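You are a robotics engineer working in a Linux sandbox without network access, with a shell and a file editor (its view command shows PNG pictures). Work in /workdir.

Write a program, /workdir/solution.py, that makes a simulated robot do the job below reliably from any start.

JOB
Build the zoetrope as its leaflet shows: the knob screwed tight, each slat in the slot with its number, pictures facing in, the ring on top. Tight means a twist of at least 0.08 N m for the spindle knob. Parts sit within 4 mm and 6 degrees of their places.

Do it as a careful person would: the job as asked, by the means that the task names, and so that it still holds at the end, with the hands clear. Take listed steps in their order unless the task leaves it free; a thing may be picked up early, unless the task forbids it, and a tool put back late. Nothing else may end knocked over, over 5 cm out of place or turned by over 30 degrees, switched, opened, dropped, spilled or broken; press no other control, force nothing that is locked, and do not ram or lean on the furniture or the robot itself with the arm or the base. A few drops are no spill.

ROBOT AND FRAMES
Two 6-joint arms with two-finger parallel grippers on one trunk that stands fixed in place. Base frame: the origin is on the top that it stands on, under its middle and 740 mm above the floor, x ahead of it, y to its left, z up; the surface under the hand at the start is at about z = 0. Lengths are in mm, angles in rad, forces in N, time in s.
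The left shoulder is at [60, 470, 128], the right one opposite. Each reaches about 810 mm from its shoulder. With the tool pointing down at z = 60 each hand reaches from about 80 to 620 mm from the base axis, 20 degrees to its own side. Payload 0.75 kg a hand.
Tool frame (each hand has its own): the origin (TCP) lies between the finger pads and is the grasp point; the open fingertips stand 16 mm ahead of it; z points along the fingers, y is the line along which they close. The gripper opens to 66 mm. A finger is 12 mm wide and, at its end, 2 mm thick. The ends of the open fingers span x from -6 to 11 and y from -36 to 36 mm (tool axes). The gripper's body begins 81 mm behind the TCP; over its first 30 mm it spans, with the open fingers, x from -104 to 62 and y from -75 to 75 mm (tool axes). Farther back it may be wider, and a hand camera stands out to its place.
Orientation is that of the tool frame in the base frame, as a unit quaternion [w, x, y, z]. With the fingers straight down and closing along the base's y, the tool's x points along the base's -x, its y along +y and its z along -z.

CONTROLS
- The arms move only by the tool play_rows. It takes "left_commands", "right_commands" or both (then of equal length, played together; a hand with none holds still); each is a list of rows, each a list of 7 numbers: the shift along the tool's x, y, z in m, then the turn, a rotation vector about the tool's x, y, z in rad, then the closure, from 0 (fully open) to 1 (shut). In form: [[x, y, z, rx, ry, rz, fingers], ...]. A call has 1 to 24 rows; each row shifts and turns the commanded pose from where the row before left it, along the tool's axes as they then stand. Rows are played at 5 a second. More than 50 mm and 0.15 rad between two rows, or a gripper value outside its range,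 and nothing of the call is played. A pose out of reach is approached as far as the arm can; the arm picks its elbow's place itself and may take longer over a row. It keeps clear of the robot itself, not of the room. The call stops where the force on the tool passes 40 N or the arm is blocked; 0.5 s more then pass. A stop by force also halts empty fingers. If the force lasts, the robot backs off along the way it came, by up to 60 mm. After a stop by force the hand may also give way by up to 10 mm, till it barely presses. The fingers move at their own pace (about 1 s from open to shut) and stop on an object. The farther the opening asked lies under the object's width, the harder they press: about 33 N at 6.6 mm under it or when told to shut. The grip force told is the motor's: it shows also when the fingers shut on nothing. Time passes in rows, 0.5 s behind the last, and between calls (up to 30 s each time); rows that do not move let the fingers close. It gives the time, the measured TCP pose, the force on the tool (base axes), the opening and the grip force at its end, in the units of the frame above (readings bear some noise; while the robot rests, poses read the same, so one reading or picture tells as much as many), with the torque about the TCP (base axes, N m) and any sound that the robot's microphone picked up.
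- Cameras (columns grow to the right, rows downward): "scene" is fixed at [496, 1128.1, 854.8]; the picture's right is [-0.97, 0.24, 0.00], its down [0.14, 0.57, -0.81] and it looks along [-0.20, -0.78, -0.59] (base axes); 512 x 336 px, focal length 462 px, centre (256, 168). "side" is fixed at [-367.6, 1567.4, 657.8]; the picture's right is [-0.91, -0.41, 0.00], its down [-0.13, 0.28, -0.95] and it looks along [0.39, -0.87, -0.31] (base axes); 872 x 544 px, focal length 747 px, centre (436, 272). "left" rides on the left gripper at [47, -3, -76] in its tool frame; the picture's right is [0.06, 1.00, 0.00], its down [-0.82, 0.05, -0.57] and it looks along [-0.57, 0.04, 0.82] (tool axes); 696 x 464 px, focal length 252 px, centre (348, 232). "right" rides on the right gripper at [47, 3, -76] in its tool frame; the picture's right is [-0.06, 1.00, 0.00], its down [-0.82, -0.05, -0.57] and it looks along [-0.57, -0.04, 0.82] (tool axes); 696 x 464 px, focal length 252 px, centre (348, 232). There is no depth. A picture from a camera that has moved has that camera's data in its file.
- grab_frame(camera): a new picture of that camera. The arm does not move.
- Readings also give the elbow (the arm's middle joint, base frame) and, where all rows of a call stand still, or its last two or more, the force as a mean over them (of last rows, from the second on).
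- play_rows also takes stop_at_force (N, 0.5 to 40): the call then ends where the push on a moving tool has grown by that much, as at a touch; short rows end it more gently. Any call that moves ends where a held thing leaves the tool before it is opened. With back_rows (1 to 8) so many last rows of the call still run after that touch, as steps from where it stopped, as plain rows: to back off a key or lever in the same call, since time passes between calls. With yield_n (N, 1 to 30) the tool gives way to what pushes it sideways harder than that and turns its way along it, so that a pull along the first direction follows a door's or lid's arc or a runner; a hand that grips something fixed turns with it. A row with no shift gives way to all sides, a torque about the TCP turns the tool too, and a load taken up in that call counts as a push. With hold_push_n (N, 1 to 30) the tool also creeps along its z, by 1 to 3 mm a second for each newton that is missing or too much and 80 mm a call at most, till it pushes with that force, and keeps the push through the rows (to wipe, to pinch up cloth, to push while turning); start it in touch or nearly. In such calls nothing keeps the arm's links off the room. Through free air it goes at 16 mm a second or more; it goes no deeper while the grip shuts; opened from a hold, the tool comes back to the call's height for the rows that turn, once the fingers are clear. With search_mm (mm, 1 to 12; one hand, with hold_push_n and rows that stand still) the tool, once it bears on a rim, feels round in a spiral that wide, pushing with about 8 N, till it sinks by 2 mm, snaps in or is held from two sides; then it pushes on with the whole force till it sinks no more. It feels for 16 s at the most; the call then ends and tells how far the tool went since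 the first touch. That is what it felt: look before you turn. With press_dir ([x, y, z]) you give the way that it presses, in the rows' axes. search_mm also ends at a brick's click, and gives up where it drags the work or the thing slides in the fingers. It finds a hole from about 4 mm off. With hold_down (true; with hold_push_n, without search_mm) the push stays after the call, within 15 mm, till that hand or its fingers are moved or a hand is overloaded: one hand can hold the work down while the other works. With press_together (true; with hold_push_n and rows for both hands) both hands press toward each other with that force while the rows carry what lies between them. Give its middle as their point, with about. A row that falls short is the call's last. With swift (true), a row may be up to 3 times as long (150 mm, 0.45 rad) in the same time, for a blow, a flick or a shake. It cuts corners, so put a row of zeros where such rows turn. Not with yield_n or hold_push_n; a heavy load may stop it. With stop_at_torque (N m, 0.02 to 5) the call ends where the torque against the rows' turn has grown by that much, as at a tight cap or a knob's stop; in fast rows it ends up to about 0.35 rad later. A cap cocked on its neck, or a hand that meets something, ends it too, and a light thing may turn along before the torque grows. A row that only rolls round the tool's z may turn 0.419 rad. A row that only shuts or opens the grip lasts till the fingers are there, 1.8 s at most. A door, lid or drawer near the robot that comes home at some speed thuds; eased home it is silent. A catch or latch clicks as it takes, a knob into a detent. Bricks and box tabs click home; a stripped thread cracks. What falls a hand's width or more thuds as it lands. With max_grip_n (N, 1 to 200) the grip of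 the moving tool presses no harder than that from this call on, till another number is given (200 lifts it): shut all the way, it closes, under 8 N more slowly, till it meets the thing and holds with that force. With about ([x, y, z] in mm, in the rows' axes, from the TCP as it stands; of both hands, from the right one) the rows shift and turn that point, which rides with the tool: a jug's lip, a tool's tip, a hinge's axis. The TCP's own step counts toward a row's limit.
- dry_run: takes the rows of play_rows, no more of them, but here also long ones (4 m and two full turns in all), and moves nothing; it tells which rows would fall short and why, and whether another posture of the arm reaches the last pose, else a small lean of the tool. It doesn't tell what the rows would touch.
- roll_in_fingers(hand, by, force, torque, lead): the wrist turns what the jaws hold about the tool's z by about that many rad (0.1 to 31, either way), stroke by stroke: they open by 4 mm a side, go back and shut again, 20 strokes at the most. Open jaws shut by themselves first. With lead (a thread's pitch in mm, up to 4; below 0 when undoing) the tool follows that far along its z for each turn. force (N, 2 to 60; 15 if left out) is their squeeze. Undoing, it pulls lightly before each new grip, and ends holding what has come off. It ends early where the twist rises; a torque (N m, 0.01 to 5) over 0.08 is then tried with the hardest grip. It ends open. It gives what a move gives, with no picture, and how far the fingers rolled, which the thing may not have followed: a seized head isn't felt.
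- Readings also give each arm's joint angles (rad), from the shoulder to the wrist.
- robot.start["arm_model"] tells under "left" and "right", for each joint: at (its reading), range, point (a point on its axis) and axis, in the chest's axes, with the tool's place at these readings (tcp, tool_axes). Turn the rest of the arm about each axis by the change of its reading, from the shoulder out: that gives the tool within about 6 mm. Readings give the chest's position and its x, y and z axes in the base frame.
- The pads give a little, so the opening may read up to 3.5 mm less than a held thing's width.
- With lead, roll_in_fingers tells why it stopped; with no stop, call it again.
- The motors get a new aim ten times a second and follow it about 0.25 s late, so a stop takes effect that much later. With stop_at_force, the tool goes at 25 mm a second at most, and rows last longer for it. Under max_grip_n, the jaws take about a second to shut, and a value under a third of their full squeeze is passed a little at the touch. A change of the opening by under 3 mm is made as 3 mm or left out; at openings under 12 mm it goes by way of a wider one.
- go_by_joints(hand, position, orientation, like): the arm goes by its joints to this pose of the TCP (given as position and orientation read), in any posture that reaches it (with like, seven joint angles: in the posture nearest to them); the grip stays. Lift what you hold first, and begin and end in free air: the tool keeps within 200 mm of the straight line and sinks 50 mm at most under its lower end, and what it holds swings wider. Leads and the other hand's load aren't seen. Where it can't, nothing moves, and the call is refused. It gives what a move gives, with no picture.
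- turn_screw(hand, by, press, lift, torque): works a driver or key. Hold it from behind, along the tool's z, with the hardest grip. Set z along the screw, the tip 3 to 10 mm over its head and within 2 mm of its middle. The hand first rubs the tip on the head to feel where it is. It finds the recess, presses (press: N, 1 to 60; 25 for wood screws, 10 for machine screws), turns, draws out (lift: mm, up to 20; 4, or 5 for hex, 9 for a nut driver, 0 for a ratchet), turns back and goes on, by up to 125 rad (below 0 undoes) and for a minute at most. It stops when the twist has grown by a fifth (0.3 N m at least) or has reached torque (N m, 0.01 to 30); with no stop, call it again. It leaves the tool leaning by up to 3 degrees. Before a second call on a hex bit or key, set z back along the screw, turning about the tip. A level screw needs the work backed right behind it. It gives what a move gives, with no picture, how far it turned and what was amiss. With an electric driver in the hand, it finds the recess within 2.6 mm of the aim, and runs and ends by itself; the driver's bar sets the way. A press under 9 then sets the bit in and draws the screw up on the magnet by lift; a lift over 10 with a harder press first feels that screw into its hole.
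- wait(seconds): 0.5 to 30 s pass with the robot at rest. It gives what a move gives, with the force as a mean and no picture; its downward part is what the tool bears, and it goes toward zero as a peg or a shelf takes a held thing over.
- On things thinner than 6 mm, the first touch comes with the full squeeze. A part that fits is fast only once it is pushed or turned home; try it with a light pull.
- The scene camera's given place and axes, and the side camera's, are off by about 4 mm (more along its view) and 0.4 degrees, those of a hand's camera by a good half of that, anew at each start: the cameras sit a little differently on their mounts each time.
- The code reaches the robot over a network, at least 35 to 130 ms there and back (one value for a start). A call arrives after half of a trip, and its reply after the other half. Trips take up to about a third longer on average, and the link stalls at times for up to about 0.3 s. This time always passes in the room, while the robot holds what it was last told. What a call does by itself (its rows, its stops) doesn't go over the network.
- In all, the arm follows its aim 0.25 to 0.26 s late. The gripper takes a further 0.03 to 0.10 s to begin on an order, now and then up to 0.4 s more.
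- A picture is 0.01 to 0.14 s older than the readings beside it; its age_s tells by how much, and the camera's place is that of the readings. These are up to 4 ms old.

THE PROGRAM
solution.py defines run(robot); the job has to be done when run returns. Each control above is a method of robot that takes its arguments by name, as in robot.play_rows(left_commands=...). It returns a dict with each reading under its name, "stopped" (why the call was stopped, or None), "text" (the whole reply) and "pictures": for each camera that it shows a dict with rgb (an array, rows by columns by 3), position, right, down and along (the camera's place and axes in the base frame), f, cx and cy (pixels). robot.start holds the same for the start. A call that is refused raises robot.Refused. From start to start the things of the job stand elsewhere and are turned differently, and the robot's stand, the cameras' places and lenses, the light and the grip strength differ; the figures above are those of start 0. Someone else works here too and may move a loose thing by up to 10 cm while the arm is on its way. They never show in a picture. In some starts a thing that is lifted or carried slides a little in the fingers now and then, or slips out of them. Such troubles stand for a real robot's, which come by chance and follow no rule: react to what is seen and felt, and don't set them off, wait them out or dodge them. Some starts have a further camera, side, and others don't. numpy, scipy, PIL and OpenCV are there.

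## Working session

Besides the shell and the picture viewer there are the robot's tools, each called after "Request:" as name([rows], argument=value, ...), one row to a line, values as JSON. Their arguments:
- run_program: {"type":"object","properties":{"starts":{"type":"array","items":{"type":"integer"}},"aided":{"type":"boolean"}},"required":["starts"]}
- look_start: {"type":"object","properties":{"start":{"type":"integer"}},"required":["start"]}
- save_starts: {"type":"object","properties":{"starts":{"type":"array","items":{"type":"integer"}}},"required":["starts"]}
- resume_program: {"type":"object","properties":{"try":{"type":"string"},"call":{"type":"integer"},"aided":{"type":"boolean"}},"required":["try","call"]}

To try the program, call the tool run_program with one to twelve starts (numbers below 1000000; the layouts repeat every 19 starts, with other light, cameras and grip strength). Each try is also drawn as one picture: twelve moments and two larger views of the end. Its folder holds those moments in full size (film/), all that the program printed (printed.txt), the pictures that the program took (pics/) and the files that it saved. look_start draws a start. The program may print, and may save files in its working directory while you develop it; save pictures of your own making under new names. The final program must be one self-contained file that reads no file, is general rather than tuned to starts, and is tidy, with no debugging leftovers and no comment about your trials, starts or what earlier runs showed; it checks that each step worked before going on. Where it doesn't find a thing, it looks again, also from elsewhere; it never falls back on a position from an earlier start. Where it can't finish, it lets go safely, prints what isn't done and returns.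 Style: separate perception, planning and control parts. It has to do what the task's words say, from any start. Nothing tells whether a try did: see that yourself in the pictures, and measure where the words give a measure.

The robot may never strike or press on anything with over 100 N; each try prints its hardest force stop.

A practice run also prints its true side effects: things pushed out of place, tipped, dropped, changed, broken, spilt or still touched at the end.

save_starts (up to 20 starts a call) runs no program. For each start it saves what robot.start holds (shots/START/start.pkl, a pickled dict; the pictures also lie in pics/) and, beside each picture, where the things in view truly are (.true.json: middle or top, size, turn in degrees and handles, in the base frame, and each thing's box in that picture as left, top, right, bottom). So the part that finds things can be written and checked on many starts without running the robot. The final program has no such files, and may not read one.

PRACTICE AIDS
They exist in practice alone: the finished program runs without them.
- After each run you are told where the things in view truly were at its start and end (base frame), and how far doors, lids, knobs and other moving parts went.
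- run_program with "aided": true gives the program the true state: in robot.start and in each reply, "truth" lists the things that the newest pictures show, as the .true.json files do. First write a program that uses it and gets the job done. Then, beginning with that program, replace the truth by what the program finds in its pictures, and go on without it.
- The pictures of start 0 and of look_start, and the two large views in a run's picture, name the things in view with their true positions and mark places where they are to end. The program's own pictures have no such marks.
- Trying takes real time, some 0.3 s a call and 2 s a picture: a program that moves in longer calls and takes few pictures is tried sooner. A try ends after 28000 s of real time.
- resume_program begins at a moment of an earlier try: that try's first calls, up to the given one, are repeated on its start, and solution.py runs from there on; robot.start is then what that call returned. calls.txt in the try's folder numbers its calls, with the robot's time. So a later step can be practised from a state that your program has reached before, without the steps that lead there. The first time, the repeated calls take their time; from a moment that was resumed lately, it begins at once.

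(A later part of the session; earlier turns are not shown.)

```bash
cd /workdir && cat src/50_plan* src/55_grips*
```

```text
# ======================================================================================
# Planning: room to move
# ======================================================================================

WALL = -602.0           # the y beyond which the room's wall may stand
ELBOW_SWING = 75.0      # how far an upper arm may lean out to its side
FIXTURES = [drum(50, 0, 100), drum(25, 100, 500)]       # the robot's mast
ARM_BASE = [drum(108, 0, 8), drum(68, 0, 170)]
RACK = box((-10, 10), (-BOARD_HALF, BOARD_HALF), (BOARD_TOP, RACK_BAR))
BOARD_EDGES = np.r_[box(np.arange(BOARD_NEAR, BOARD_FAR, 5), (-BOARD_HALF, BOARD_HALF), [BOARD_TOP]),
                    box((BOARD_NEAR, BOARD_FAR), np.arange(-BOARD_HALF, BOARD_HALF + 1, 5), [BOARD_TOP])]


def surface(hulls, spacing):
    """Points spread over the faces of convex bodies."""
    points = []
    for corners in hulls:
        for a, b, c in corners[ConvexHull(corners).simplices]:
            count = 1 + int(max(length(b - a), length(c - a), length(c - b)) / spacing)
            points += [a + ((b - a) * i + (c - a) * j) / count for i in range(count + 1) for j in range(count + 1 - i)]
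    points = np.array(points)
    return points[np.unique(np.round(points / spacing), axis=0, return_index=True)[1]]


@functools.lru_cache(None)
def surface_of(name):
    special = {"mast": FIXTURES, "arm base": ARM_BASE, "rack": [RACK], "hand": hand_hulls(FULL_GAP)}
    return surface(special.get(name) or bodies(name), 14 if name in ("leaflet", "mast", "arm base", "hand") else 5)


def hand_hulls(gap):
    """The two fingers, the gripper's body and the wrist."""
    finger = np.concatenate([box(xs, (gap / 2, gap / 2 + thickness), [z]) for xs, thickness, z in (
        ((-1, 9), 2, FINGER_TIP), ((-8, 13), 11, -4), ((-20, 20), 27, -40), ((-20, 24), 30, -80))])
    return [finger, finger * (1, -1, 1), box((-104, 62), (-75, 75), (-79, -150)), box((-45, 45), (-45, 45), (-150, -245))]


class Room:
    """Tells how near a hand, with what it holds, comes to the things round it."""

    def __init__(self, scene, cloud, hulls):
        self.scene, self.cloud, self.corners = scene, cloud.astype(np.float32), np.concatenate(hulls)
        self.planes = [np.unique(np.round(ConvexHull(hull).equations, 4), axis=0).astype(np.float32) for hull in hulls]
        self.extent = self.corners.min(0) - 60, self.corners.max(0) + 60

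    def side_gap(self, tool):
        local = (self.cloud - tool[:3, 3].astype(np.float32)) @ tool[:3, :3].astype(np.float32)
        local = local[((local > self.extent[0]) & (local < self.extent[1])).all(1)].T
        to_wall = min(60.0, carry(tool, self.corners)[:, 1].min() - WALL)
        return min(float((planes[:, :3] @ local + planes[:, 3:]).max(0).min(initial=to_wall)) for planes in self.planes)

    def floor_gap(self, tool, skirt=2.0):
        corners = carry(tool, self.corners)
        return float((corners[:, 2] - self.scene.floor(corners, skirt)).min())

    def gap(self, tool):
        return min(self.side_gap(tool), self.floor_gap(tool) - 8)


class Planner:
    """Chooses poses for the hands, and ways between them."""

    MARGINS = (22.0, 13.0, 6.0)

    def __init__(self, scene, arms):
        self.scene, self.arms = scene, arms

    def cloud(self, but=()):
        """Points on everything that stands on the table."""
        frames = [*self.scene.things(but).items(), ("mast", pose()), *(("rack", b) for b in self.scene.boards.values())]
        frames += [("arm base", pose(arm.chain.shoulder * (1, 1, 0))) for arm in self.arms]
        return np.concatenate([carry(frame, surface_of(name)) for name, frame in frames])

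    def room(self, arm, gap=None, but=(), other_hand=True):
        clouds, hulls = [self.cloud([*but, *(each.load for each in self.arms)])], hand_hulls(arm.gap if gap is None else gap)
        for other in self.arms:
            if other is not arm and other_hand:
                clouds.append(carry(other.tool, surface_of("hand")))
                if other.load:
                    clouds.append(carry(other.tool @ other.in_hand, surface_of(other.load)))
        if arm.load:
            hulls.append(carry(arm.in_hand, np.concatenate(bodies(arm.load))))
        return Room(self.scene, np.concatenate(clouds), hulls)

    def effort(self, arm, tool):
        """How awkward a pose is for an arm; infinite where it is out of reach."""
        joints = arm.calibration.joints_for(arm.side, tool, 0.07)
        if joints is None or joints[4] < 0.25 or arm.chain.elbow_swing(joints) > ELBOW_SWING:
            return math.inf
        bend = joints[2] - arm.chain.kink
        cost = 4 * max(0, 1.15 - bend) ** 2 + 2 * max(0, bend - 2.4) ** 2 + 0.12 * joints[5] ** 2 + 0.3 * joints[3] ** 2
        return cost + 3 * sum(np.abs(joints - shunned).max() < 0.2 for shunned in arm.shunned)

    def best_pose(self, arm, options, room, enough=10.0):
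        """Of (cost, pose, stand-off) options, the cheapest with room, as (cost, pose); or (inf, None)."""
        best = math.inf, None
        for cost, tool, off in sorted(options, key=lambda option: option[0]):
            if cost >= best[0]:
                break
            if room.floor_gap(tool) < 0.5:
                continue
            cost += max(self.effort(arm, end) for end in (tool, shifted(tool, off)))
            if cost < best[0]:
                gap = min(room.side_gap(shifted(tool, off * share)) for share in (0, 0.3, 0.6, 1))
                cost += 6 * max(0, 1 - gap / enough) ** 2 + sum(room.floor_gap(tool, skirt) < 0 for skirt in (5, 8, 12))
                if gap > 0.15 * enough and cost < best[0]:
                    best = cost, tool
        return best

    def viewpoint(self, arm, point, distance, swing=0.0, lean=10 * DEG, row=105):
        """A pose from which the hand's camera has a point in its open upper part, or None."""
        ray = CAMERA[arm.side][:3, :3] @ unit([0, (row - 232) / 252, 1])
        facing, options = heading(point - arm.chain.shoulder) + swing, []
        for yaw, tip, far in itertools.product(np.arange(-180, 180, 20) * DEG, np.arange(-30, 50, 15) * DEG, (1, 1.3)):
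            axes = tool_axes(facing + yaw, lean + tip)
            tool = pose(point - axes @ (CAMERA[arm.side][:3, 3] + far * distance * ray), axes)
            options.append((yaw ** 2 + 3 * tip ** 2 + 3 * (far - 1), tool, 0 * Z))
        return self.best_pose(arm, options, self.room(arm), 40)[1]

    def route(self, arm, goal):
        """Joint angles through which the arm reaches the goal's with as much room to spare as can be had."""
        room = self.room(arm)
        for margin in self.MARGINS:
            corners = self.route_with(arm, goal, room, margin)
            if corners:
                return corners
        raise Trouble(f"the {arm.side} hand has no free way")

    def route_with(self, arm, goal, room, margin):
        """The shortest way that keeps a margin from things, except near ends that are nearer to them; or None."""
        def true_tool(joints):
            return arm.calibration.true_tool(arm.side, joints, arm.chain.forward(joints))

        def apart(first, second):
            twist = twist_between(first, second)
            return length(twist[3:]) + 130 * length(twist[:3])

        def spare(joints):
            tool = true_tool(joints)
            needed = min(margin, *(gap - 3 + margin / 110 * apart(end, tool) for end, gap in ends))
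            return min(room.gap(tool) - needed, ELBOW_SWING + 12 - arm.chain.elbow_swing(joints))

        def is_open(first, second):
            span, share = 600 * np.abs(second - first)[:3].sum() + 250 * np.abs(second - first)[3:].sum() + 1, 0.0
            while share < 1:
                extra = spare(first + share * (second - first))
                if extra < 0:
                    return False
                share += (10 + extra) / span
            return True

        ends = [(tool, room.gap(tool)) for tool in (arm.tool, true_tool(goal))]
        if is_open(arm.joints, goal):
            return [goal]
        nodes = [arm.joints, goal] + [via for via in self.vias(arm, goal) if spare(via) > 0]
        places = np.array([arm.chain.forward(node)[:3, 3] for node in nodes]) * (1, 1, 1.6)
        costs = np.linalg.norm(places[:, None] - places, axis=2) + 30
        costs += 40 * np.linalg.norm(np.array(nodes)[:, None] - nodes, axis=2)
        checked = set()
        while True:
            before, path = dijkstra(costs, indices=0, return_predecessors=True)[1], [1]
            if before[1] < 0:
                return None
            while path[0]:
                path.insert(0, before[path[0]])
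            for leg in set(zip(path, path[1:])) - checked:
                checked.add(leg)
                if not is_open(nodes[leg[0]], nodes[leg[1]]):
                    costs[leg] = 0
                    break
            else:
                return [nodes[index] for index in path[1:]]

    def vias(self, arm, goal):
        """Joint angles of poses along the way, raised and drawn in."""
        for share in (0, 0.25, 0.5, 0.75, 1):
            tool = arm.chain.forward(arm.joints + share * (goal - arm.joints))
            out = (tool[:3, 3] - arm.chain.shoulder) * (1, 1, 0)
            for rise, radius in itertools.product((0, 35, 80, 150), (length(out), length(out) - 60, 390, 290)):
                joints = arm.chain.solve(shifted(tool, rise * Z + unit(out) * radius - out), 0.05)
                if joints is not None and (rise or radius != length(out)):
                    yield joints


# ======================================================================================
# Planning: grips, and where to put things
# ======================================================================================

STAND_OFF = 45.0
YAWS = np.arange(-180, 180, 15) * DEG
Grip = namedtuple("Grip", "arm hold gap")     # hold: the tool's pose in the part's frame


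def grip_width(name):
    if name in TUBES:
        return 2 * TUBES[name].radius
    widths = {"foot": 2 * SPINDLE_RADIUS, "disc": 2 * HUB_RADIUS, "ring": RING_RADIUS + 1 - RING_INNER}
    return widths.get(name, SLAT_THICKNESS)


def pinch(point, axes, depth, middle=PAD_MIDDLE):
    """The tool's pose with a point between its pads, so deep behind the fingertips."""
    return pose(point, axes) @ pose((-middle, 0, depth - FINGER_TIP))


def tube_grips(name, frame):
    """(cost, pose) of the ways to take a small part by its round wall, standing or lying."""
    radius, height = TUBES[name][:2]
    centre, lying = carry(frame, height / 2 * Z), tilt_of(frame) > 45 * DEG
    under = radius if lying else height / 2
    if lying:
        ways = itertools.product(heading(frame[:3, 2]) + np.array([0, math.pi]), np.array([55, 48, 42, -35]) * DEG)
    else:
        ways = itertools.product(YAWS, np.array([0, 20, 32, 44, 54, -20, -32]) * DEG)
    for yaw, lean in ways:
        depth = np.clip((under - 1.5 - 5 * abs(math.sin(lean))) / math.cos(lean), 3, 8)
        rise = max(0, 1.5 + 5 * abs(math.sin(lean)) + depth * math.cos(lean) - under)
        axes = tool_axes(yaw, lean) if lying else turn_onto(Z, frame[:3, 2]) @ tool_axes(yaw, lean)
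        middle = 0 if name == "knob" and not lean else PAD_MIDDLE
        yield (0 if lying or not lean else 3 + 2 * lean ** 2), pinch(centre + rise * Z, axes, depth, middle)


def grips(name, frame):
    """(cost, pose) of the ways to take a part."""
    if name in TUBES:
        return list(tube_grips(name, frame))
    if name == "ring":
        wall = (RING_RADIUS + 1 + RING_INNER) / 2
        holds = [pinch(wall * toward(yaw) + 3 * Z, tool_axes(yaw + sign * math.pi / 2), 0)
                 for yaw in YAWS for sign in (1, -1)]
    elif name in NUMBERS:
        holds = [pinch(SLAT_HEIGHT * Z, tool_axes(sign * math.pi / 2), 17) for sign in (1, -1)]
    else:
        holds = [pinch({"foot": 54, "disc": 12}[name] * Z, tool_axes(yaw), 0) for yaw in YAWS]
    return [(0, frame @ hold) for hold in holds]


def work_seat(planner):
    """The place on the disc's rim at which both hands set slats in best; x points outward."""
    def cost(seat):
        options = [(0, tool, 25 * seat[:3, 0]) for _, tool in grips(1, seat)]
        return max(planner.best_pose(arm, options, room, 25)[0] for arm in planner.arms) + 0.05 * seat[0, 0]

    scene = planner.scene
    room = Room(scene, planner.cloud(scene.mounted), hand_hulls(20))
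    rim_top = pose(SLOT_RADIUS * X + (SEATS["disc"] + RIM_TOP) * Z)
    return min((pose(scene.axis, turn(angle * Z)) @ rim_top for angle in YAWS), key=cost)


def turn_to_work(planner, number):
    """How far the disc has to turn to bring a slot to the work place."""
    return wrapped(heading(work_seat(planner)[:3, 0]) - heading(planner.scene.seat(number)[:3, 0]))


def choose_grip(planner, name):
    """The hand and the hold that make a part easiest to take and to mount."""
    def onward(arm, hold):
        if name in NUMBERS:
            return planner.effort(arm, work @ hold)
        if name == "disc":
            return min(3, planner.effort(arm, pose(scene.axis + SPINDLE_TOP * Z, work[:3, :3] @ turn(30 * DEG * Z)) @ hold))
        return 0

    scene, best = planner.scene, (math.inf, None)
    frame, work = scene.frame(name), work_seat(planner)
    sunk = scene.floor(frame[:3, 3]) - carry(frame, np.concatenate(bodies(name)))[:, 2].min()
    frame = shifted(frame, max(0, sunk) * Z)
    for arm, spare in itertools.product(planner.arms, (22, 12)):
        gap = grip_width(name) + spare
        options = [(cost + 6 / spare + onward(arm, inverse(frame) @ tool), tool, STAND_OFF * Z)
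                   for cost, tool in grips(name, frame)]
        cost, tool = planner.best_pose(arm, options, planner.room(arm, gap, [name], other_hand=False))
        if cost < best[0]:
            best = cost, Grip(arm, inverse(frame) @ tool, gap)
    if best[1] is None:
        raise Trouble(f"no hand can take the {title(name)}")
    return best[1]


def choose_placing(planner, arm, place, turn_cost=0.0):
    """(cost, frame) of the part in hand standing at a place, turned as suits the arm best."""
    options = [(turn_cost * yaw ** 2, place @ pose(axes=turn(yaw * Z)) @ inverse(arm.in_hand), 35 * Z) for yaw in YAWS]
    room = Room(planner.scene, planner.cloud([arm.load, *planner.scene.mounted]), hand_hulls(arm.gap + 16))
    cost, tool = planner.best_pose(arm, options, room)
    return cost, None if tool is None else tool @ arm.in_hand


def spot_gaps(planner, spots, but=()):
    """How far each spot on the table is from the nearest thing or board's edge."""
    cloud = np.concatenate([planner.cloud(but), *(carry(board, BOARD_EDGES) for board in planner.scene.boards.values())])
    return cKDTree(cloud[cloud[:, 2] < 150, :2]).query(np.asarray(spots)[..., :2])[0]


def better_site(planner):
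    """A spot to slide the foot to, at which both hands reach it clearly better than where it stands; or None."""
    def cost(spots):
        reach = np.max([np.linalg.norm((spots - arm.chain.shoulder)[..., :2], axis=-1) for arm in planner.arms], 0)
        return reach + 0.15 * np.linalg.norm(spots - start, axis=-1)

    start, spots = planner.scene.axis, box(np.arange(235, 340, 5), np.arange(-60, 100, 5), [0])
    shares = np.linspace(0, 1, 12)[:, None]
    gaps = spot_gaps(planner, start + shares[..., None] * (spots - start), planner.scene.mounted) - FOOT_RADIUS
    spots = spots[(gaps > np.minimum(18, gaps[0] - 2 + 30 * shares)).all(0) & (cost(spots) < cost(start) - 15)]
    return spots[cost(spots).argmin()] if len(spots) else None


def title(name):
    return f"slat {name}" if name in NUMBERS else name


def choose_turning(planner, angle):
    """The grip, on the disc's rim or on a slat in it, for turning it by this angle; and the width that it takes."""
    scene, best = planner.scene, (math.inf, None, None)
    disc, onward = scene.frame("disc"), turned_about(scene.axis, angle * Z)
    for arm, number in itertools.product([arm for arm in planner.arms if not arm.load], NUMBERS):
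        seated = number in scene.mounted
        width = SLAT_THICKNESS if seated else DISC_RADIUS - RIM_INNER
        tip = (0, 0, SLAT_HEIGHT - SLOT_DEPTH - 17) if seated else ((DISC_RADIUS + RIM_INNER) / 2 - SLOT_RADIUS, 0, -6)
        tools = [disc @ slot_frame(number) @ pinch(tip, tool_axes(sign * math.pi / 2), 0) for sign in (1, -1)]
        options = [(planner.effort(arm, onward @ tool), tool, STAND_OFF * Z) for tool in tools
                   if abs(wrapped(heading(-tool[:3, 0]) - heading(tool[:3, 3] - arm.chain.shoulder)) + angle) < 2.6]
        cost, tool = planner.best_pose(arm, options, planner.room(arm, width + 14, ["disc", number], other_hand=False))
        if cost < best[0]:
            best = cost, Grip(arm, inverse(disc) @ tool, width + 14), width
    if best[1] is None:
        raise Trouble("no hand can turn the disc")
    return best[1:]
```

```bash
cd /workdir && cat src/60_arm* src/90_job*
```

```text
# ======================================================================================
# Control: one arm
# ======================================================================================

class Arm:
    """Moves one hand through true poses, making up for its joints' friction and errors."""

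    SLACK = np.array([3, 10, 7, 3, 3, 3]) / 1000    # a joint stops this far short of its aim,
    SAG = np.array([0, 8, 0, 0, 0, 0]) / 1000       # and gravity adds this
    JITTER = np.array([2, 2.5, 2.5, 2, 2, 2]) / 1000
    SHOULDER, ROLL = np.eye(6)[[1, 5]]
    SUBSETS = [np.array(bits) for bits in itertools.product((False, True), repeat=6)]

    def __init__(self, robot, side, calibration):
        self.robot, self.side, self.calibration = robot, side, calibration
        self.chain = calibration.chains[side]
        self.closure, self.parked = 0.0, False
        self.load = self.in_hand = self.as_taken = None     # what it holds, and that thing's pose in the tool's frame
        self.camera_offsets, self.casts = [], []
        self.shunned = []       # joint angles on the way to which it was stopped
        self.take(robot.start)
        self.aim = self.joints.copy()

    def take(self, reply):
        """Stores a reply's readings, with the joint angles refined by the tool's finer pose reading."""
        w, x, y, z = reply[self.side + "_orientation"]
        read = pose(reply[self.side + "_position"], Rotation.from_quat([x, y, z, w]).as_matrix())
        joints = np.array(reply[self.side + "_joint angles"])[Chain.USED]
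        weights = np.repeat([1.0, 0.012], 3)
        slopes = np.r_[self.chain.jacobian(joints, read[:3, 3]) * weights[:, None], np.eye(6)]
        misfit = np.r_[twist_between(self.chain.forward(joints), read) * weights, np.zeros(6)]
        self.joints = joints + np.linalg.lstsq(slopes, misfit, rcond=None)[0]
        self.read = pose(read[:3, 3], self.chain.forward(self.joints)[:3, :3])
        self.gap = reply[self.side + "_finger_gap"]
        self.moment = np.array(reply[self.side + "_moment"])
        return reply

    @property
    def tool(self):
        return self.calibration.true_tool(self.side, self.joints, self.read)

    @property
    def load_frame(self):
        return self.tool @ self.in_hand

    def joints_for(self, tool, margin=0.03):
        joints = self.calibration.joints_for(self.side, tool, margin)
        if joints is None:
            raise Trouble(f"the {self.side} hand cannot reach {np.round(tool[:3, 3])}")
        return joints

    def look(self):
        """A new picture from this hand, with the fingers masked."""
        picture = self.robot.grab_frame(camera=self.side)["pictures"][self.side]
        axes = np.array([picture["right"], picture["down"], picture["along"]]).T
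        read = pose(picture["position"], Rotation.from_matrix(axes).as_matrix()) @ inverse(CAMERA[self.side])
        self.camera_offsets.append(read[:3, 3] - self.read[:3, 3])
        view = View(picture, None)
        view.side, view.joints, view.gap = self.side, self.joints, self.gap
        view.read = shifted(read, -np.median(self.camera_offsets, axis=0))
        self.calibration.refresh(view)
        view = view.without(carry(view.tool, hull) for hull in finger_hulls(self.gap))
        self.casts += [cast for cast in [table_cast(view)] if cast is not None]
        if self.casts:
            view.rgb *= np.median(self.casts, 0)
        return view

    def play(self, aims, **options):
        """Commands these joint angles, one row each. False where the arm was stopped."""
        for first in range(0, len(aims), 24):
            poses = [self.chain.forward(aim) for aim in [self.aim, *aims[first:first + 24]]]
            steps = [inverse(before) @ after for before, after in zip(poses, poses[1:])]
            rows = [[*map(float, np.r_[step[:3, 3] / 1000, turn_of(step[:3, :3])]), self.closure] for step in steps]
            if self.take(self.robot.play_rows(**{self.side + "_commands": rows}, **options))["stopped"]:
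                self.aim = self.joints.copy()
                return False
            self.aim = np.array(aims[first:first + 24][-1])
        return True

    def paced(self, corners, speed):
        """Joint angles along a polyline, one for each row, easing in and out; speed is in mm a row."""
        fine = [corners[0]]
        for before, after in zip(corners, corners[1:]):
            count = 1 + int(np.abs(after - before).max() / 0.1)
            fine += [before + (after - before) * (i + 1) / count for i in range(count)]
        poses = [self.chain.forward(joints) for joints in fine]
        twists = [twist_between(before, after) for before, after in zip(poses, poses[1:])]
        rows = np.r_[0, np.cumsum([max(length(t[3:]) / speed, length(t[:3]) / min(0.11, speed / 150), 1e-6)
                                   for t in twists])]
        ramp = [0.4, 0.7] if rows[-1] > 3 else []
        shares = np.cumsum(ramp + [1.0] * math.ceil(rows[-1] - 2 * sum(ramp)) + ramp[::-1])
        return np.array([np.interp(shares / shares[-1] * rows[-1], rows, joint) for joint in np.array(fine).T]).T

    def follow(self, corners, speed=35.0, free=True, **options):
        """Takes the joints through these readings; a move in free air also corrects the idea of the aim."""
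        path = self.paced([self.joints, *corners], speed)
        way, aims = np.clip((self.aim + self.SAG - self.joints) / self.SLACK, -1, 1), []
        for before, after in zip([self.joints, *path], path):
            way = np.clip(way + (after - before) / 0.002, -1, 1)
            aims.append(after + way * self.SLACK - self.SAG)
        done = self.play(aims, **options)
        if done and free:
            self.aim = self.aim + 0.8 * (self.joints - path[-1])
        return done

    def glide(self, tool, speed=15.0, free=True, **options):
        """Moves the tool along a straight line."""
        start = self.tool
        twist = twist_between(start, tool)
        count = 1 + int(max(length(twist[3:]) / 15, length(twist[:3]) / 0.1))
        corners = [self.joints_for(twisted(start, twist * (i + 1) / count)) for i in range(count)]
        return self.follow(corners, speed, free, **options)

    def nudge(self, change, rows=1, free=True, **options):
        """Moves some joints a little and lets the others rest."""
        wanted = self.joints + change
        start = self.joints + np.sign(change) * self.SLACK - self.SAG
        done = self.play([start + change * (i + 1) / rows for i in range(rows)], **options)
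        if done and free:
            self.aim = self.aim + 0.5 * (self.joints - wanted) * (change != 0)
        return done

    def settle(self, tool, tolerance, point=(0, 0, 0), tries=8):
        """Corrects the pose with as few joints as will do. The tolerance is a twist at a point of the tool."""
        for attempt in range(tries + 1):
            now, wanted = self.tool @ pose(point), tool @ pose(point)
            error = twist_between(now, wanted) / tolerance
            if np.abs(error).max() < 1 or attempt == tries:
                return np.abs(error).max() < 1
            if length(wanted[:3, 3] - now[:3, 3]) > 15:
                self.glide(tool)
                continue
            slopes = self.chain.jacobian(self.joints, now[:3, 3]) / np.asarray(tolerance)[:, None]
            options = []
            for subset in self.SUBSETS[1:]:
                change = np.zeros(6)
                change[subset] = np.linalg.lstsq(np.r_[slopes[:, subset], np.eye(subset.sum()) / 0.05],
                                                 np.r_[error, np.zeros(subset.sum())], rcond=None)[0]
                jitter = ((slopes * self.JITTER)[:, subset] ** 2).sum()
                options.append((length(error - slopes @ change) ** 2 + 0.15 * jitter, change))
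            self.nudge(min(options, key=lambda option: option[0])[1])

    def set_gap(self, gap):
        """Opens or shuts the fingers and waits for them."""
        closure = float(np.clip(1 - gap / FULL_GAP, 0, 1))
        if closure != self.closure:
            self.closure = closure
            self.play([self.aim] * 2)

    def relax(self):
        """Takes back whatever the command has beyond where the tool is."""
        self.follow([self.joints])

    def above(self, tool, depth):
        """The pose from which the shoulder alone lowers the tool to this one."""
        joints = self.joints_for(tool) - self.SHOULDER * depth / length((tool[:3, 3] - self.chain.shoulder)[:2])
        return self.calibration.true_tool(self.side, joints, self.chain.forward(joints))

    def lower(self, depth, rows=3, free=False):
        """Lowers the tool by the shoulder alone, which keeps its course and presses softly."""
        return self.nudge(self.SHOULDER * depth / length((self.tool[:3, 3] - self.chain.shoulder)[:2]), rows, free)

    def roll(self, angle, step=0.4, **options):
        """Turns the last joint's aim and leaves the others."""
        rows = math.ceil(abs(angle) / step)
        return self.play([self.aim + self.ROLL * angle * (i + 1) / rows for i in range(rows)], **options)

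    def drag(self, shift):
        """Slides a heavy thing over the table, taking some of its weight and leading it as far as it trails."""
        start, lead, count = self.tool, 10 * Z, 1 + int(length(shift) / 20)
        for share in np.minimum(np.arange(1, count + 3) / count, 1):
            goal = shifted(start, shift * share)
            if not self.play(self.paced([self.aim, self.joints_for(shifted(goal, lead)) - self.SAG], 6)):
                break
            lead = np.clip(lead + 0.6 * (goal - self.tool)[:3, 3] * (1, 1, 0), -25, 25)
        self.relax()

    def feel_round(self, width):
        """Presses lightly and feels in a spiral for a hole."""
        self.play([self.aim] * 3, hold_push_n=5, search_mm=width)
        self.aim = self.joints.copy()


class Mover:
    """Takes the hands across the table, one at a time."""

    def __init__(self, planner):
        self.planner, self.arms = planner, planner.arms

    def other(self, arm):
        return next(each for each in self.arms if each is not arm)

    def nearest(self, point):
        """The arms without a load, the one nearest to a point first."""
        return sorted((arm for arm in self.arms if not arm.load), key=lambda arm: length(point - arm.chain.shoulder))

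    def travel(self, arm, tool):
        other = self.other(arm)
        if not other.load:
            self.park(other)
        arm.parked = False
        if not arm.follow(self.planner.route(arm, arm.joints_for(tool))):
            arm.shunned.append(arm.joints_for(tool))
            raise Trouble(f"the {arm.side} hand was stopped on its way")

    def park(self, arm):
        if not arm.parked:
            sign = np.sign(arm.chain.shoulder[1])
            goal = arm.joints_for(pose((300, 340 * sign, 260), tool_axes(-0.5 * sign)))
            arm.parked = arm.follow(self.planner.route(arm, goal))


# ======================================================================================
# The job
# ======================================================================================

class Job:
    """The leaflet's steps in their order, each tried again after a mishap."""

    ORDER = ("bearing", "disc", "spacer", "knob", *NUMBERS, "ring")
    TRIES = 3

    def __init__(self, robot):
        start = robot.start
        chest = pose(start["chest position"], np.array(start["chest axes"]).T)
        self.robot = robot
        self.calibration = Calibration({side: Chain(start["arm_model"][side], chest) for side in SIDES})
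        self.arms = [Arm(robot, side, self.calibration) for side in SIDES]
        self.scene = Scene(self.calibration)
        self.planner = Planner(self.scene, self.arms)
        self.mover = Mover(self.planner)
        self.lookout = Lookout(self.calibration, self.scene, self.planner, self.mover)
        self.fitter = Fitter(self.calibration, self.scene, self.planner, self.mover, self.lookout)

    def prepare(self):
        for side in SIDES:
            self.lookout.calibrate_mount(side, self.robot.start["pictures"][side])
        self.lookout.survey()
        self.lookout.read_racks()
        for name in ("ring", "knob", "spacer", "bearing"):
            self.lookout.find(name)

    def mount(self, name):
        if name in ("bearing", "disc"):
            self.fitter.bring_foot_near()
        if name in NUMBERS:
            self.fitter.insert_slat(name)
        elif name == "knob":
            self.lookout.study(self.mover.nearest(self.scene.frame(name)[:3, 3])[0], "disc")
            self.fitter.screw_knob()
        elif name == "ring":
            self.fitter.lay_ring()
        else:
            self.fitter.slip_on(name)

    def attempt(self, step, *arguments):
        for tries_left in reversed(range(self.TRIES)):
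            try:
                return step(*arguments)
            except (Trouble, self.robot.Refused):
                self.fitter.recover()
                if not tries_left:
                    raise

    def build(self):
        self.attempt(self.prepare)
        for name in self.ORDER:
            if name not in self.scene.mounted:
                self.attempt(self.mount, name)
        for arm in self.arms:
            self.mover.park(arm)


def run(robot):
    Job(robot).build()
```

```bash
cd /workdir && cat src/70_look*
```

```text
# ======================================================================================
# Perception: going to look
# ======================================================================================

class Lookout:
    """Finds things with the hands' cameras and keeps the scene up to date."""

    # The right hand's places: heading from its shoulder, radius, height, lean. The left hand's mirror them.
    SURVEY = ((72, 340, 320, 10), (52, 240, 320, -10), (5, 190, 320, -5), (0, 400, 320, 10), (28, 400, 340, 22),
              (18, 290, 240, 32))
    FURTHER = ((100, 260, 300, -10), (45, 300, 260, 0), (-25, 250, 300, 0), (-12, 440, 260, 20), (12, 460, 260, 20),
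               (50, 440, 300, 5))
    STUDY = ((0, 0, 250), (35, 18, 220), (-35, -8, 220))    # swing, lean, distance
    LOOSE = {"foot": spread(0.01 * DEG, (60, 60, 0.1)), "disc": spread(np.array([5, 5, 20]) * DEG, (60, 60, 4))}
    MOVED = spread(np.array([0.7, 0.7, 20]) * DEG, (60, 60, 0.5))

    def __init__(self, calibration, scene, planner, mover):
        self.calibration, self.scene, self.planner, self.mover = calibration, scene, planner, mover
        self.dial_read = False

    def look_at(self, arm, point, distance, **options):
        """A view of a point, or None where the hand cannot get one."""
        tool = self.planner.viewpoint(arm, point, distance, **options)
        if tool is None:
            return None
        if not arm.load:
            arm.set_gap(FULL_GAP)
        try:
            self.mover.travel(arm, tool)
        except Trouble:
            return None
        return arm.look()

    def sweep(self, arm, places):
        views = []
        for swing, radius, height, lean in places:
            yaw = -np.sign(arm.chain.shoulder[1]) * swing * DEG
            tool = pose(arm.chain.shoulder * (1, 1, 0) + radius * toward(yaw) + height * Z, tool_axes(yaw, lean * DEG))
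            if self.planner.effort(arm, tool) < math.inf and self.planner.room(arm, other_hand=False).gap(tool) > 15:
                self.mover.travel(arm, tool)
                views.append(arm.look())
        return views

    def calibrate_mount(self, side, picture):
        """Finds how a camera sits on its hand, from the open fingers in its picture."""
        view = View(picture, self.calibration.mount(side))
        fit = fit_outline([view], lambda eye: finger_outline(FULL_GAP), pose(), spread(0.3 * DEG, 2.5), (10, 6, 3, 2, 1.5))
        self.calibration.observe_fingers(side, fit)

    def survey(self):
        """Calibrates both arms and notes where everything is."""
        views = []
        for arm in self.mover.arms:
            own = self.sweep(arm, self.SURVEY)
            for name, view in itertools.product(("disc", "foot"), own):
                self.sight(view, name)
            views += own
            self.note_furniture(views)
            for name in ("disc", "foot"):
                if name in self.scene.landmarks and self.mover.nearest(self.scene.frame(name)[:3, 3])[0] is arm or name == "foot":
                    self.study(arm, name)
        self.note_furniture(views)
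        for name in ("ring", *TUBES):
            self.scene.hints[name] = self.candidates(views, name)
            if name == "ring" and self.scene.hints[name]:
                self.scene.places[name] = pose(self.scene.hints[name][0])

    def note_furniture(self, views):
        for view in views:
            self.calibration.refresh(view)
        for side, sign in zip(SIDES, (1, -1)):
            board = spot_board([view for view in views if view.side == side] or views, sign)
            if board is not None:
                self.scene.boards[side] = board
                self.scene.places.update({(side, i): board @ place for i, place in enumerate(RACK_PLACES)})
        leaflet = spot_leaflet(views)
        if leaflet is not None:
            self.scene.places["leaflet"] = leaflet

    def study(self, arm, name, looks=STUDY):
        """Looks at a landmark from several sides, till the arm's calibration foretells the last picture."""
        for _ in range(3):
            if self.scene.frame(name) is None:
                self.find(name)
            for swing, lean, distance in looks:
                before = self.scene.frame(name)
                view = self.look_at(arm, before[:3, 3] + 20 * Z, distance, swing=swing * DEG, lean=lean * DEG)
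                seen = view is not None and self.sight(view, name)
            if seen and length(self.scene.frame(name)[:3, 3] - before[:3, 3]) < 3 and self.calibration.misfit < 25:
                return
            self.calibration.distrust(arm.side)
            if not seen:
                self.find(name)
        raise Trouble(f"the {arm.side} hand's pictures of the {name} do not agree")

    # ----- the foot and the disc

    def unhidden(self, view, name):
        """The view without what the hands hold, the other hand and the parts that are mounted on a landmark."""
        hulls = [carry(arm.load_frame, body) for arm in self.mover.arms if arm.load for body in bodies(arm.load)]
        hulls += [carry(arm.tool, hull) for arm in self.mover.arms if arm.side != view.side for hull in hand_hulls(arm.gap)]
        if name == self.scene.base and name in self.scene.landmarks:
            above = self.scene.mounted[self.scene.mounted.index(name) + 1:]
            hulls += [carry(self.scene.frame(part), body) for part in above for body in bodies(part)]
        return view.without(hulls, 3)

    def marks(self, view, name):
        """A landmark's rough pose in a view, with some of its points and their pixels; or None."""
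        if name == "disc":
            return spot_disc(view, SEATS[name] if name in self.scene.mounted else BOARD_TOP)
        rough, middle = spot_foot([view]), FOOT_RIM * Z[None]
        return None if rough is None else (rough, middle, view.project(carry(rough, middle)))

    def learn(self, view, name, marks):
        """Fits a landmark near where it is expected and gives the fit to the calibration."""
        expected = self.scene.landmarks[name]
        covariance, guesses = self.calibration.doubt(view, expected[:3, 3], name), [expected]
        if marks:
            rough, points, pixels = marks
            slots = round(wrapped(heading(expected[:3, 0]) - heading(rough[:3, 0])) / (30 * DEG))
            guesses.append(fit_points(view, points @ turn(slots * 30 * DEG * Z), pixels, expected, covariance))
        if name == "disc":
            angles = np.array([-13, -8, -3, 3, 8, 13]) * DEG
            guesses += [expected @ pose(axes=turn(angle * Z)) for angle in angles if angle ** 2 < 9 * covariance[2, 2]]
        fit = best_fit([self.unhidden(view, name)], self.scene.shape(name), expected, covariance, guesses,
                       (5, 3, 2, 1.5, 1.5))
        return fit.share > 0.72 and fit.count > 45 and self.calibration.observe(view, name, fit)

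    def elsewhere(self, view, name, marks):
        """Poses that a landmark may have where it is not as expected."""
        before = self.scene.landmarks.get(name)
        places = [marks[0][:3, 3]] if marks else []
        if name == self.scene.base and "knob" in self.scene.mounted:
            places += [place for place, _ in spot_tubes([view], TUBES["knob"], lambda points: SEATS["knob"])[:3]]
        if before is None or name not in self.scene.mounted:
            return [marks[0]] if marks else []
        return [shifted(before, (place - before[:3, 3]) * (1, 1, 0)) for place in places]

    def sight(self, view, name):
        """Learns from a landmark in a view, also where it has been moved. False where it doesn't show."""
        marks = self.marks(self.unhidden(self.calibration.refresh(view), name), name)
        before, covariance = self.scene.landmarks.get(name), self.calibration.covariance.copy()
        if before is None or not self.learn(view, name, marks):
            for guess in self.elsewhere(view, name, marks):
                self.calibration.set_landmark(name, guess, self.MOVED if name == self.scene.base == "disc" else self.LOOSE[name])
                if self.learn(view, name, marks):
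                    self.dial_read &= name != "disc"
                    break
            else:
                self.calibration.covariance = covariance
                self.scene.landmarks.pop(name, None)
                if before is not None:
                    self.scene.landmarks[name] = before
                return False
        if name == "disc":
            dial = read_dial(self.calibration.refresh(view), self.scene.landmarks[name])
            if dial is not None:
                self.scene.landmarks[name], self.dial_read = dial, True
        return True

    def confirm_base(self, arm, view=None):
        """Makes sure where the spindle is: from a view at hand, from a free hand or by a search. Gives the view."""
        name = self.scene.base

        def confirms(view):
            return view is not None and self.sight(view, name) and (self.dial_read or arm.load not in NUMBERS)

        if confirms(view):
            return view
        for each, (distance, swing) in itertools.product(self.mover.nearest(self.scene.axis), ((260, 0), (320, 0.6))):
            view = self.look_at(each, self.scene.frame(name)[:3, 3], distance, swing=swing,
                                lean=30 * DEG if arm.load else 10 * DEG)
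            if confirms(view):
                return view
        view = self.find(name)
        if not confirms(view):
            raise Trouble("the numbers on the disc cannot be read")
        return view

    # ----- loose parts

    def candidates(self, views, name):
        """Places at which the ring or a small part may be."""
        if name == "ring":
            return [frame[:3, 3] for frame in [spot_ring(views)] if frame is not None]
        hulls = self.scene.hulls(but=[name])
        views = [self.calibration.refresh(view).without(hulls, 3) for view in views]
        return [place for place, _ in spot_tubes(views, TUBES[name], self.scene.floor)]

    def recognise(self, view, name):
        """Notes a part's pose where a close view shows it beyond doubt."""
        if name in self.LOOSE:
            return self.sight(view, name)
        for place in self.candidates([view], name)[:3]:
            if name == "ring":
                fit = fit_outline([view], ring_outline, pose(place), spread(4 * DEG, (6, 6, 5)), (8, 5, 3, 2, 1.5))
                score, frame = fit.share * min(1, fit.count / 100), fit.pose
            else:
                score, frame = fit_tube(view, TUBES[name], place) if length(place - view.eye) < 280 else (0, None)
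            if score > 0.6:
                self.scene.places[name] = frame
                for side, board in self.scene.boards.items():
                    near = view.without(self.scene.hulls())
                    self.scene.boards[side] = fit_outline([near], board_outline, board,
                                                          spread((1e-4, 1e-4, 0.5 * DEG), (3, 3, 0.1)), (8, 5, 3, 2)).pose
                return True
        return False

    def searches(self, name):
        """Lists of places to inspect, from ever wider searches."""
        hints = self.scene.hints.pop(name, [])
        yield hints
        for arm in self.mover.nearest(hints[0] if hints else 0 * Z):
            looks = [functools.partial(self.sweep, arm, places) for places in (self.SURVEY, self.FURTHER)]
            if hints:
                looks.insert(0, lambda: [self.look_at(arm, hints[0], 320, swing=swing) for swing in (0.6, -0.6)])
            for look in looks:
                views = [view for view in look() if view is not None]
                if name in self.LOOSE:
                    yield [self.scene.frame(name)[:3, 3] for view in views if self.sight(view, name)][-1:]
                elif views:
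                    yield self.candidates(views, name)

    def find(self, name):
        """Looks for a thing till it is seen from close by; gives that view."""
        if name in NUMBERS:
            return self.read_racks()
        if name in self.scene.mounted:
            self.scene.hints[name] = [frame[:3, 3] for frame in [self.scene.frame(name)] if frame is not None]
        else:
            self.scene.forget(name)
        tried = []
        for place in itertools.chain.from_iterable(self.searches(name)):
            earlier = sum(length(place - other) < 25 for other in tried)
            if earlier < 2:
                tried.append(place)
                for arm in self.mover.nearest(place):
                    view = self.look_at(arm, place + 10 * Z, 170 if name in TUBES else 260, swing=0.8 * earlier)
                    if view is not None:
                        if self.recognise(view, name):
                            return view
                        break
        raise Trouble(f"the {name} is nowhere to be seen")

    def refit(self, view, name):
        """Refines a loose part's pose from just above it. False where it isn't there."""
        if name in self.LOOSE:
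            return self.sight(view, name)
        expected = self.scene.frame(name)
        lying = tilt_of(expected) > 45 * DEG
        covariance = spread(np.array([0.7, 0.7, 4 if lying else 0.7]) * DEG, (2.5, 2.5, 0.6 if name in TUBES else 1))
        fit = best_fit([view], self.scene.shape(name), expected, covariance, jogged(expected, 3), (5, 3, 2, 1.5))
        if fit.share < 0.5 or fit.count < 12:
            return False
        self.scene.places[name] = fit.pose
        return True

    def read_racks(self):
        """Finds the slats that stand in the racks and reads their numbers."""
        wanted = [number for number in NUMBERS if number not in self.scene.mounted]
        frames, scores = [], []
        for arm in self.mover.arms:
            slats, readings = {}, np.zeros((6, 12))
            for along in (-60, 60):
                board = self.scene.boards[arm.side]
                point = carry(board, (0, along, 55))
                view = self.look_at(arm, point, 230, swing=heading(board[:3, 0]) - heading(point - arm.chain.shoulder),
                                    lean=38 * DEG, row=115)
                if view is None:
                    continue
                board = best_fit([view], rack_outline, board, spread(np.array([0.3, 0.3, 1.5]) * DEG, (6, 6, 1.5)),
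                                 jogged(board, 6), (6, 4, 3, 2, 1.5)).pose
                for i, place in enumerate(RACK_PLACES):
                    fit = fit_outline([view], self.scene.shape(1), board @ place, spread(1.2 * DEG, (0.7, 0.7, 0.3)))
                    readings[i] = np.maximum(readings[i], read_slat(view, fit.pose))
                    if (i < 3) == (along < 0) or i not in slats:
                        slats[i] = fit.pose
            frames += list(slats.values())
            scores += list(readings[list(slats)][:, np.array(wanted) - 1])
        for name in [name for name in self.scene.places if name in NUMBERS or isinstance(name, tuple)]:
            del self.scene.places[name]
        for row, column in zip(*linear_sum_assignment(np.array(scores), maximize=True)):
            if scores[row][column] > max(0.7, scores[row].max() - 0.05):
                self.scene.places[wanted[column]] = frames[row]

    # ----- what a hand holds

    def check_load(self, arm, *others):
        """Measures how a part lies in the hand, from its own camera and any other views. Gives its own view."""
        view, name = arm.look(), arm.load
        hand = [carry(view.tool, hull) for hull in hand_hulls(arm.gap)]
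        views = [view] + [self.calibration.refresh(other).without(hand, 3) for other in others]
        start, pads = view.tool @ arm.as_taken, view.tool @ pose((PAD_MIDDLE, 0, 8))

        def play(pivot, slide):
            return spread_in(pads, np.array([0.5, pivot, 0.6]) * DEG, (slide, 0.4, 0.8 * slide), start[:3, 3])

        if name in NUMBERS:
            start = fit_points(view, *slat_tips(view, start), start, 4 * play(0.25, 4.5))
            fit = fit_outline(views, lambda eye: slat_outline(eye, 0, 66), start, play(0.4, 0.5))
        else:
            shape = self.scene.shape(name)
            if name in TUBES:
                shape = functools.partial(tube_outline, tube=TUBES[name]._replace(contrast=ANY_STEP))
            guesses = [shifted(start, pads[:3, :3] @ slide) for slide in box((0, -2.5, 2.5, -5, 5), [0], (0, 4))]
            fit = best_fit(views, shape, start, play(1.5, 2.2), [arm.load_frame, *guesses], (5, 3, 2, 1.5))
        if fit.share > 0.5:
            arm.in_hand = inverse(view.tool) @ fit.pose
        return view

    def check_slat_face(self, arm):
        """Measures from the other hand how far a slat has swung in the fingers; its own camera sees it edge-on."""
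        other, start = self.mover.other(arm), arm.load_frame
        middle, pads = carry(start, SLAT_HEIGHT / 2 * Z), arm.tool @ pose((PAD_MIDDLE, 0, 8))
        swing = 0.6 * wrapped(heading(start[:3, 0]) - heading(middle - other.chain.shoulder))
        view = self.look_at(other, middle, 200, swing=swing, lean=40 * DEG)
        if view is not None:
            view = view.without([carry(arm.tool, hull) for hull in hand_hulls(arm.gap)], 3)
            covariance = spread_in(pads, np.array([0.5, 8, 0.6]) * DEG, (4, 1, 4), start[:3, 3])
            guesses = [turned_about(pads[:3, 3], pads[:3, 1] * angle * DEG) @ shifted(start, -drop * Z)
                       for angle in range(-12, 13, 4) for drop in (0, 5)]
            fit = best_fit([view], slat_outline, start, covariance, guesses, (5, 3, 2, 1.5))
            if fit.share > 0.7:
                change = twist_between(arm.in_hand, inverse(arm.tool) @ fit.pose)
                arm.in_hand = arm.as_taken = twisted(arm.in_hand, change * (0, 1, 0, 1, 0, 1))

    def offset_from_seat(self, view, name):
        """The twist from a part's seat to where a view shows it, or None where it doesn't show there."""
        seat = self.scene.seat(name)
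        if name in NUMBERS:
            covariance = spread(np.array([2, 2, 1]) * DEG, (1, 1, 3))
        else:
            covariance = spread(3 * DEG, (2, 2, 5)) if name == "ring" else spread(1 * DEG, (0.7, 0.7, 3))
        guesses = [shifted(seat, rise * Z) for rise in (0, 4, 8)]
        fit = best_fit([view], self.scene.shape(name), seat, covariance, guesses, (5, 3, 2, 1.5))
        return twist_between(seat, fit.pose) if fit.share > 0.4 and fit.count > 10 else None
```

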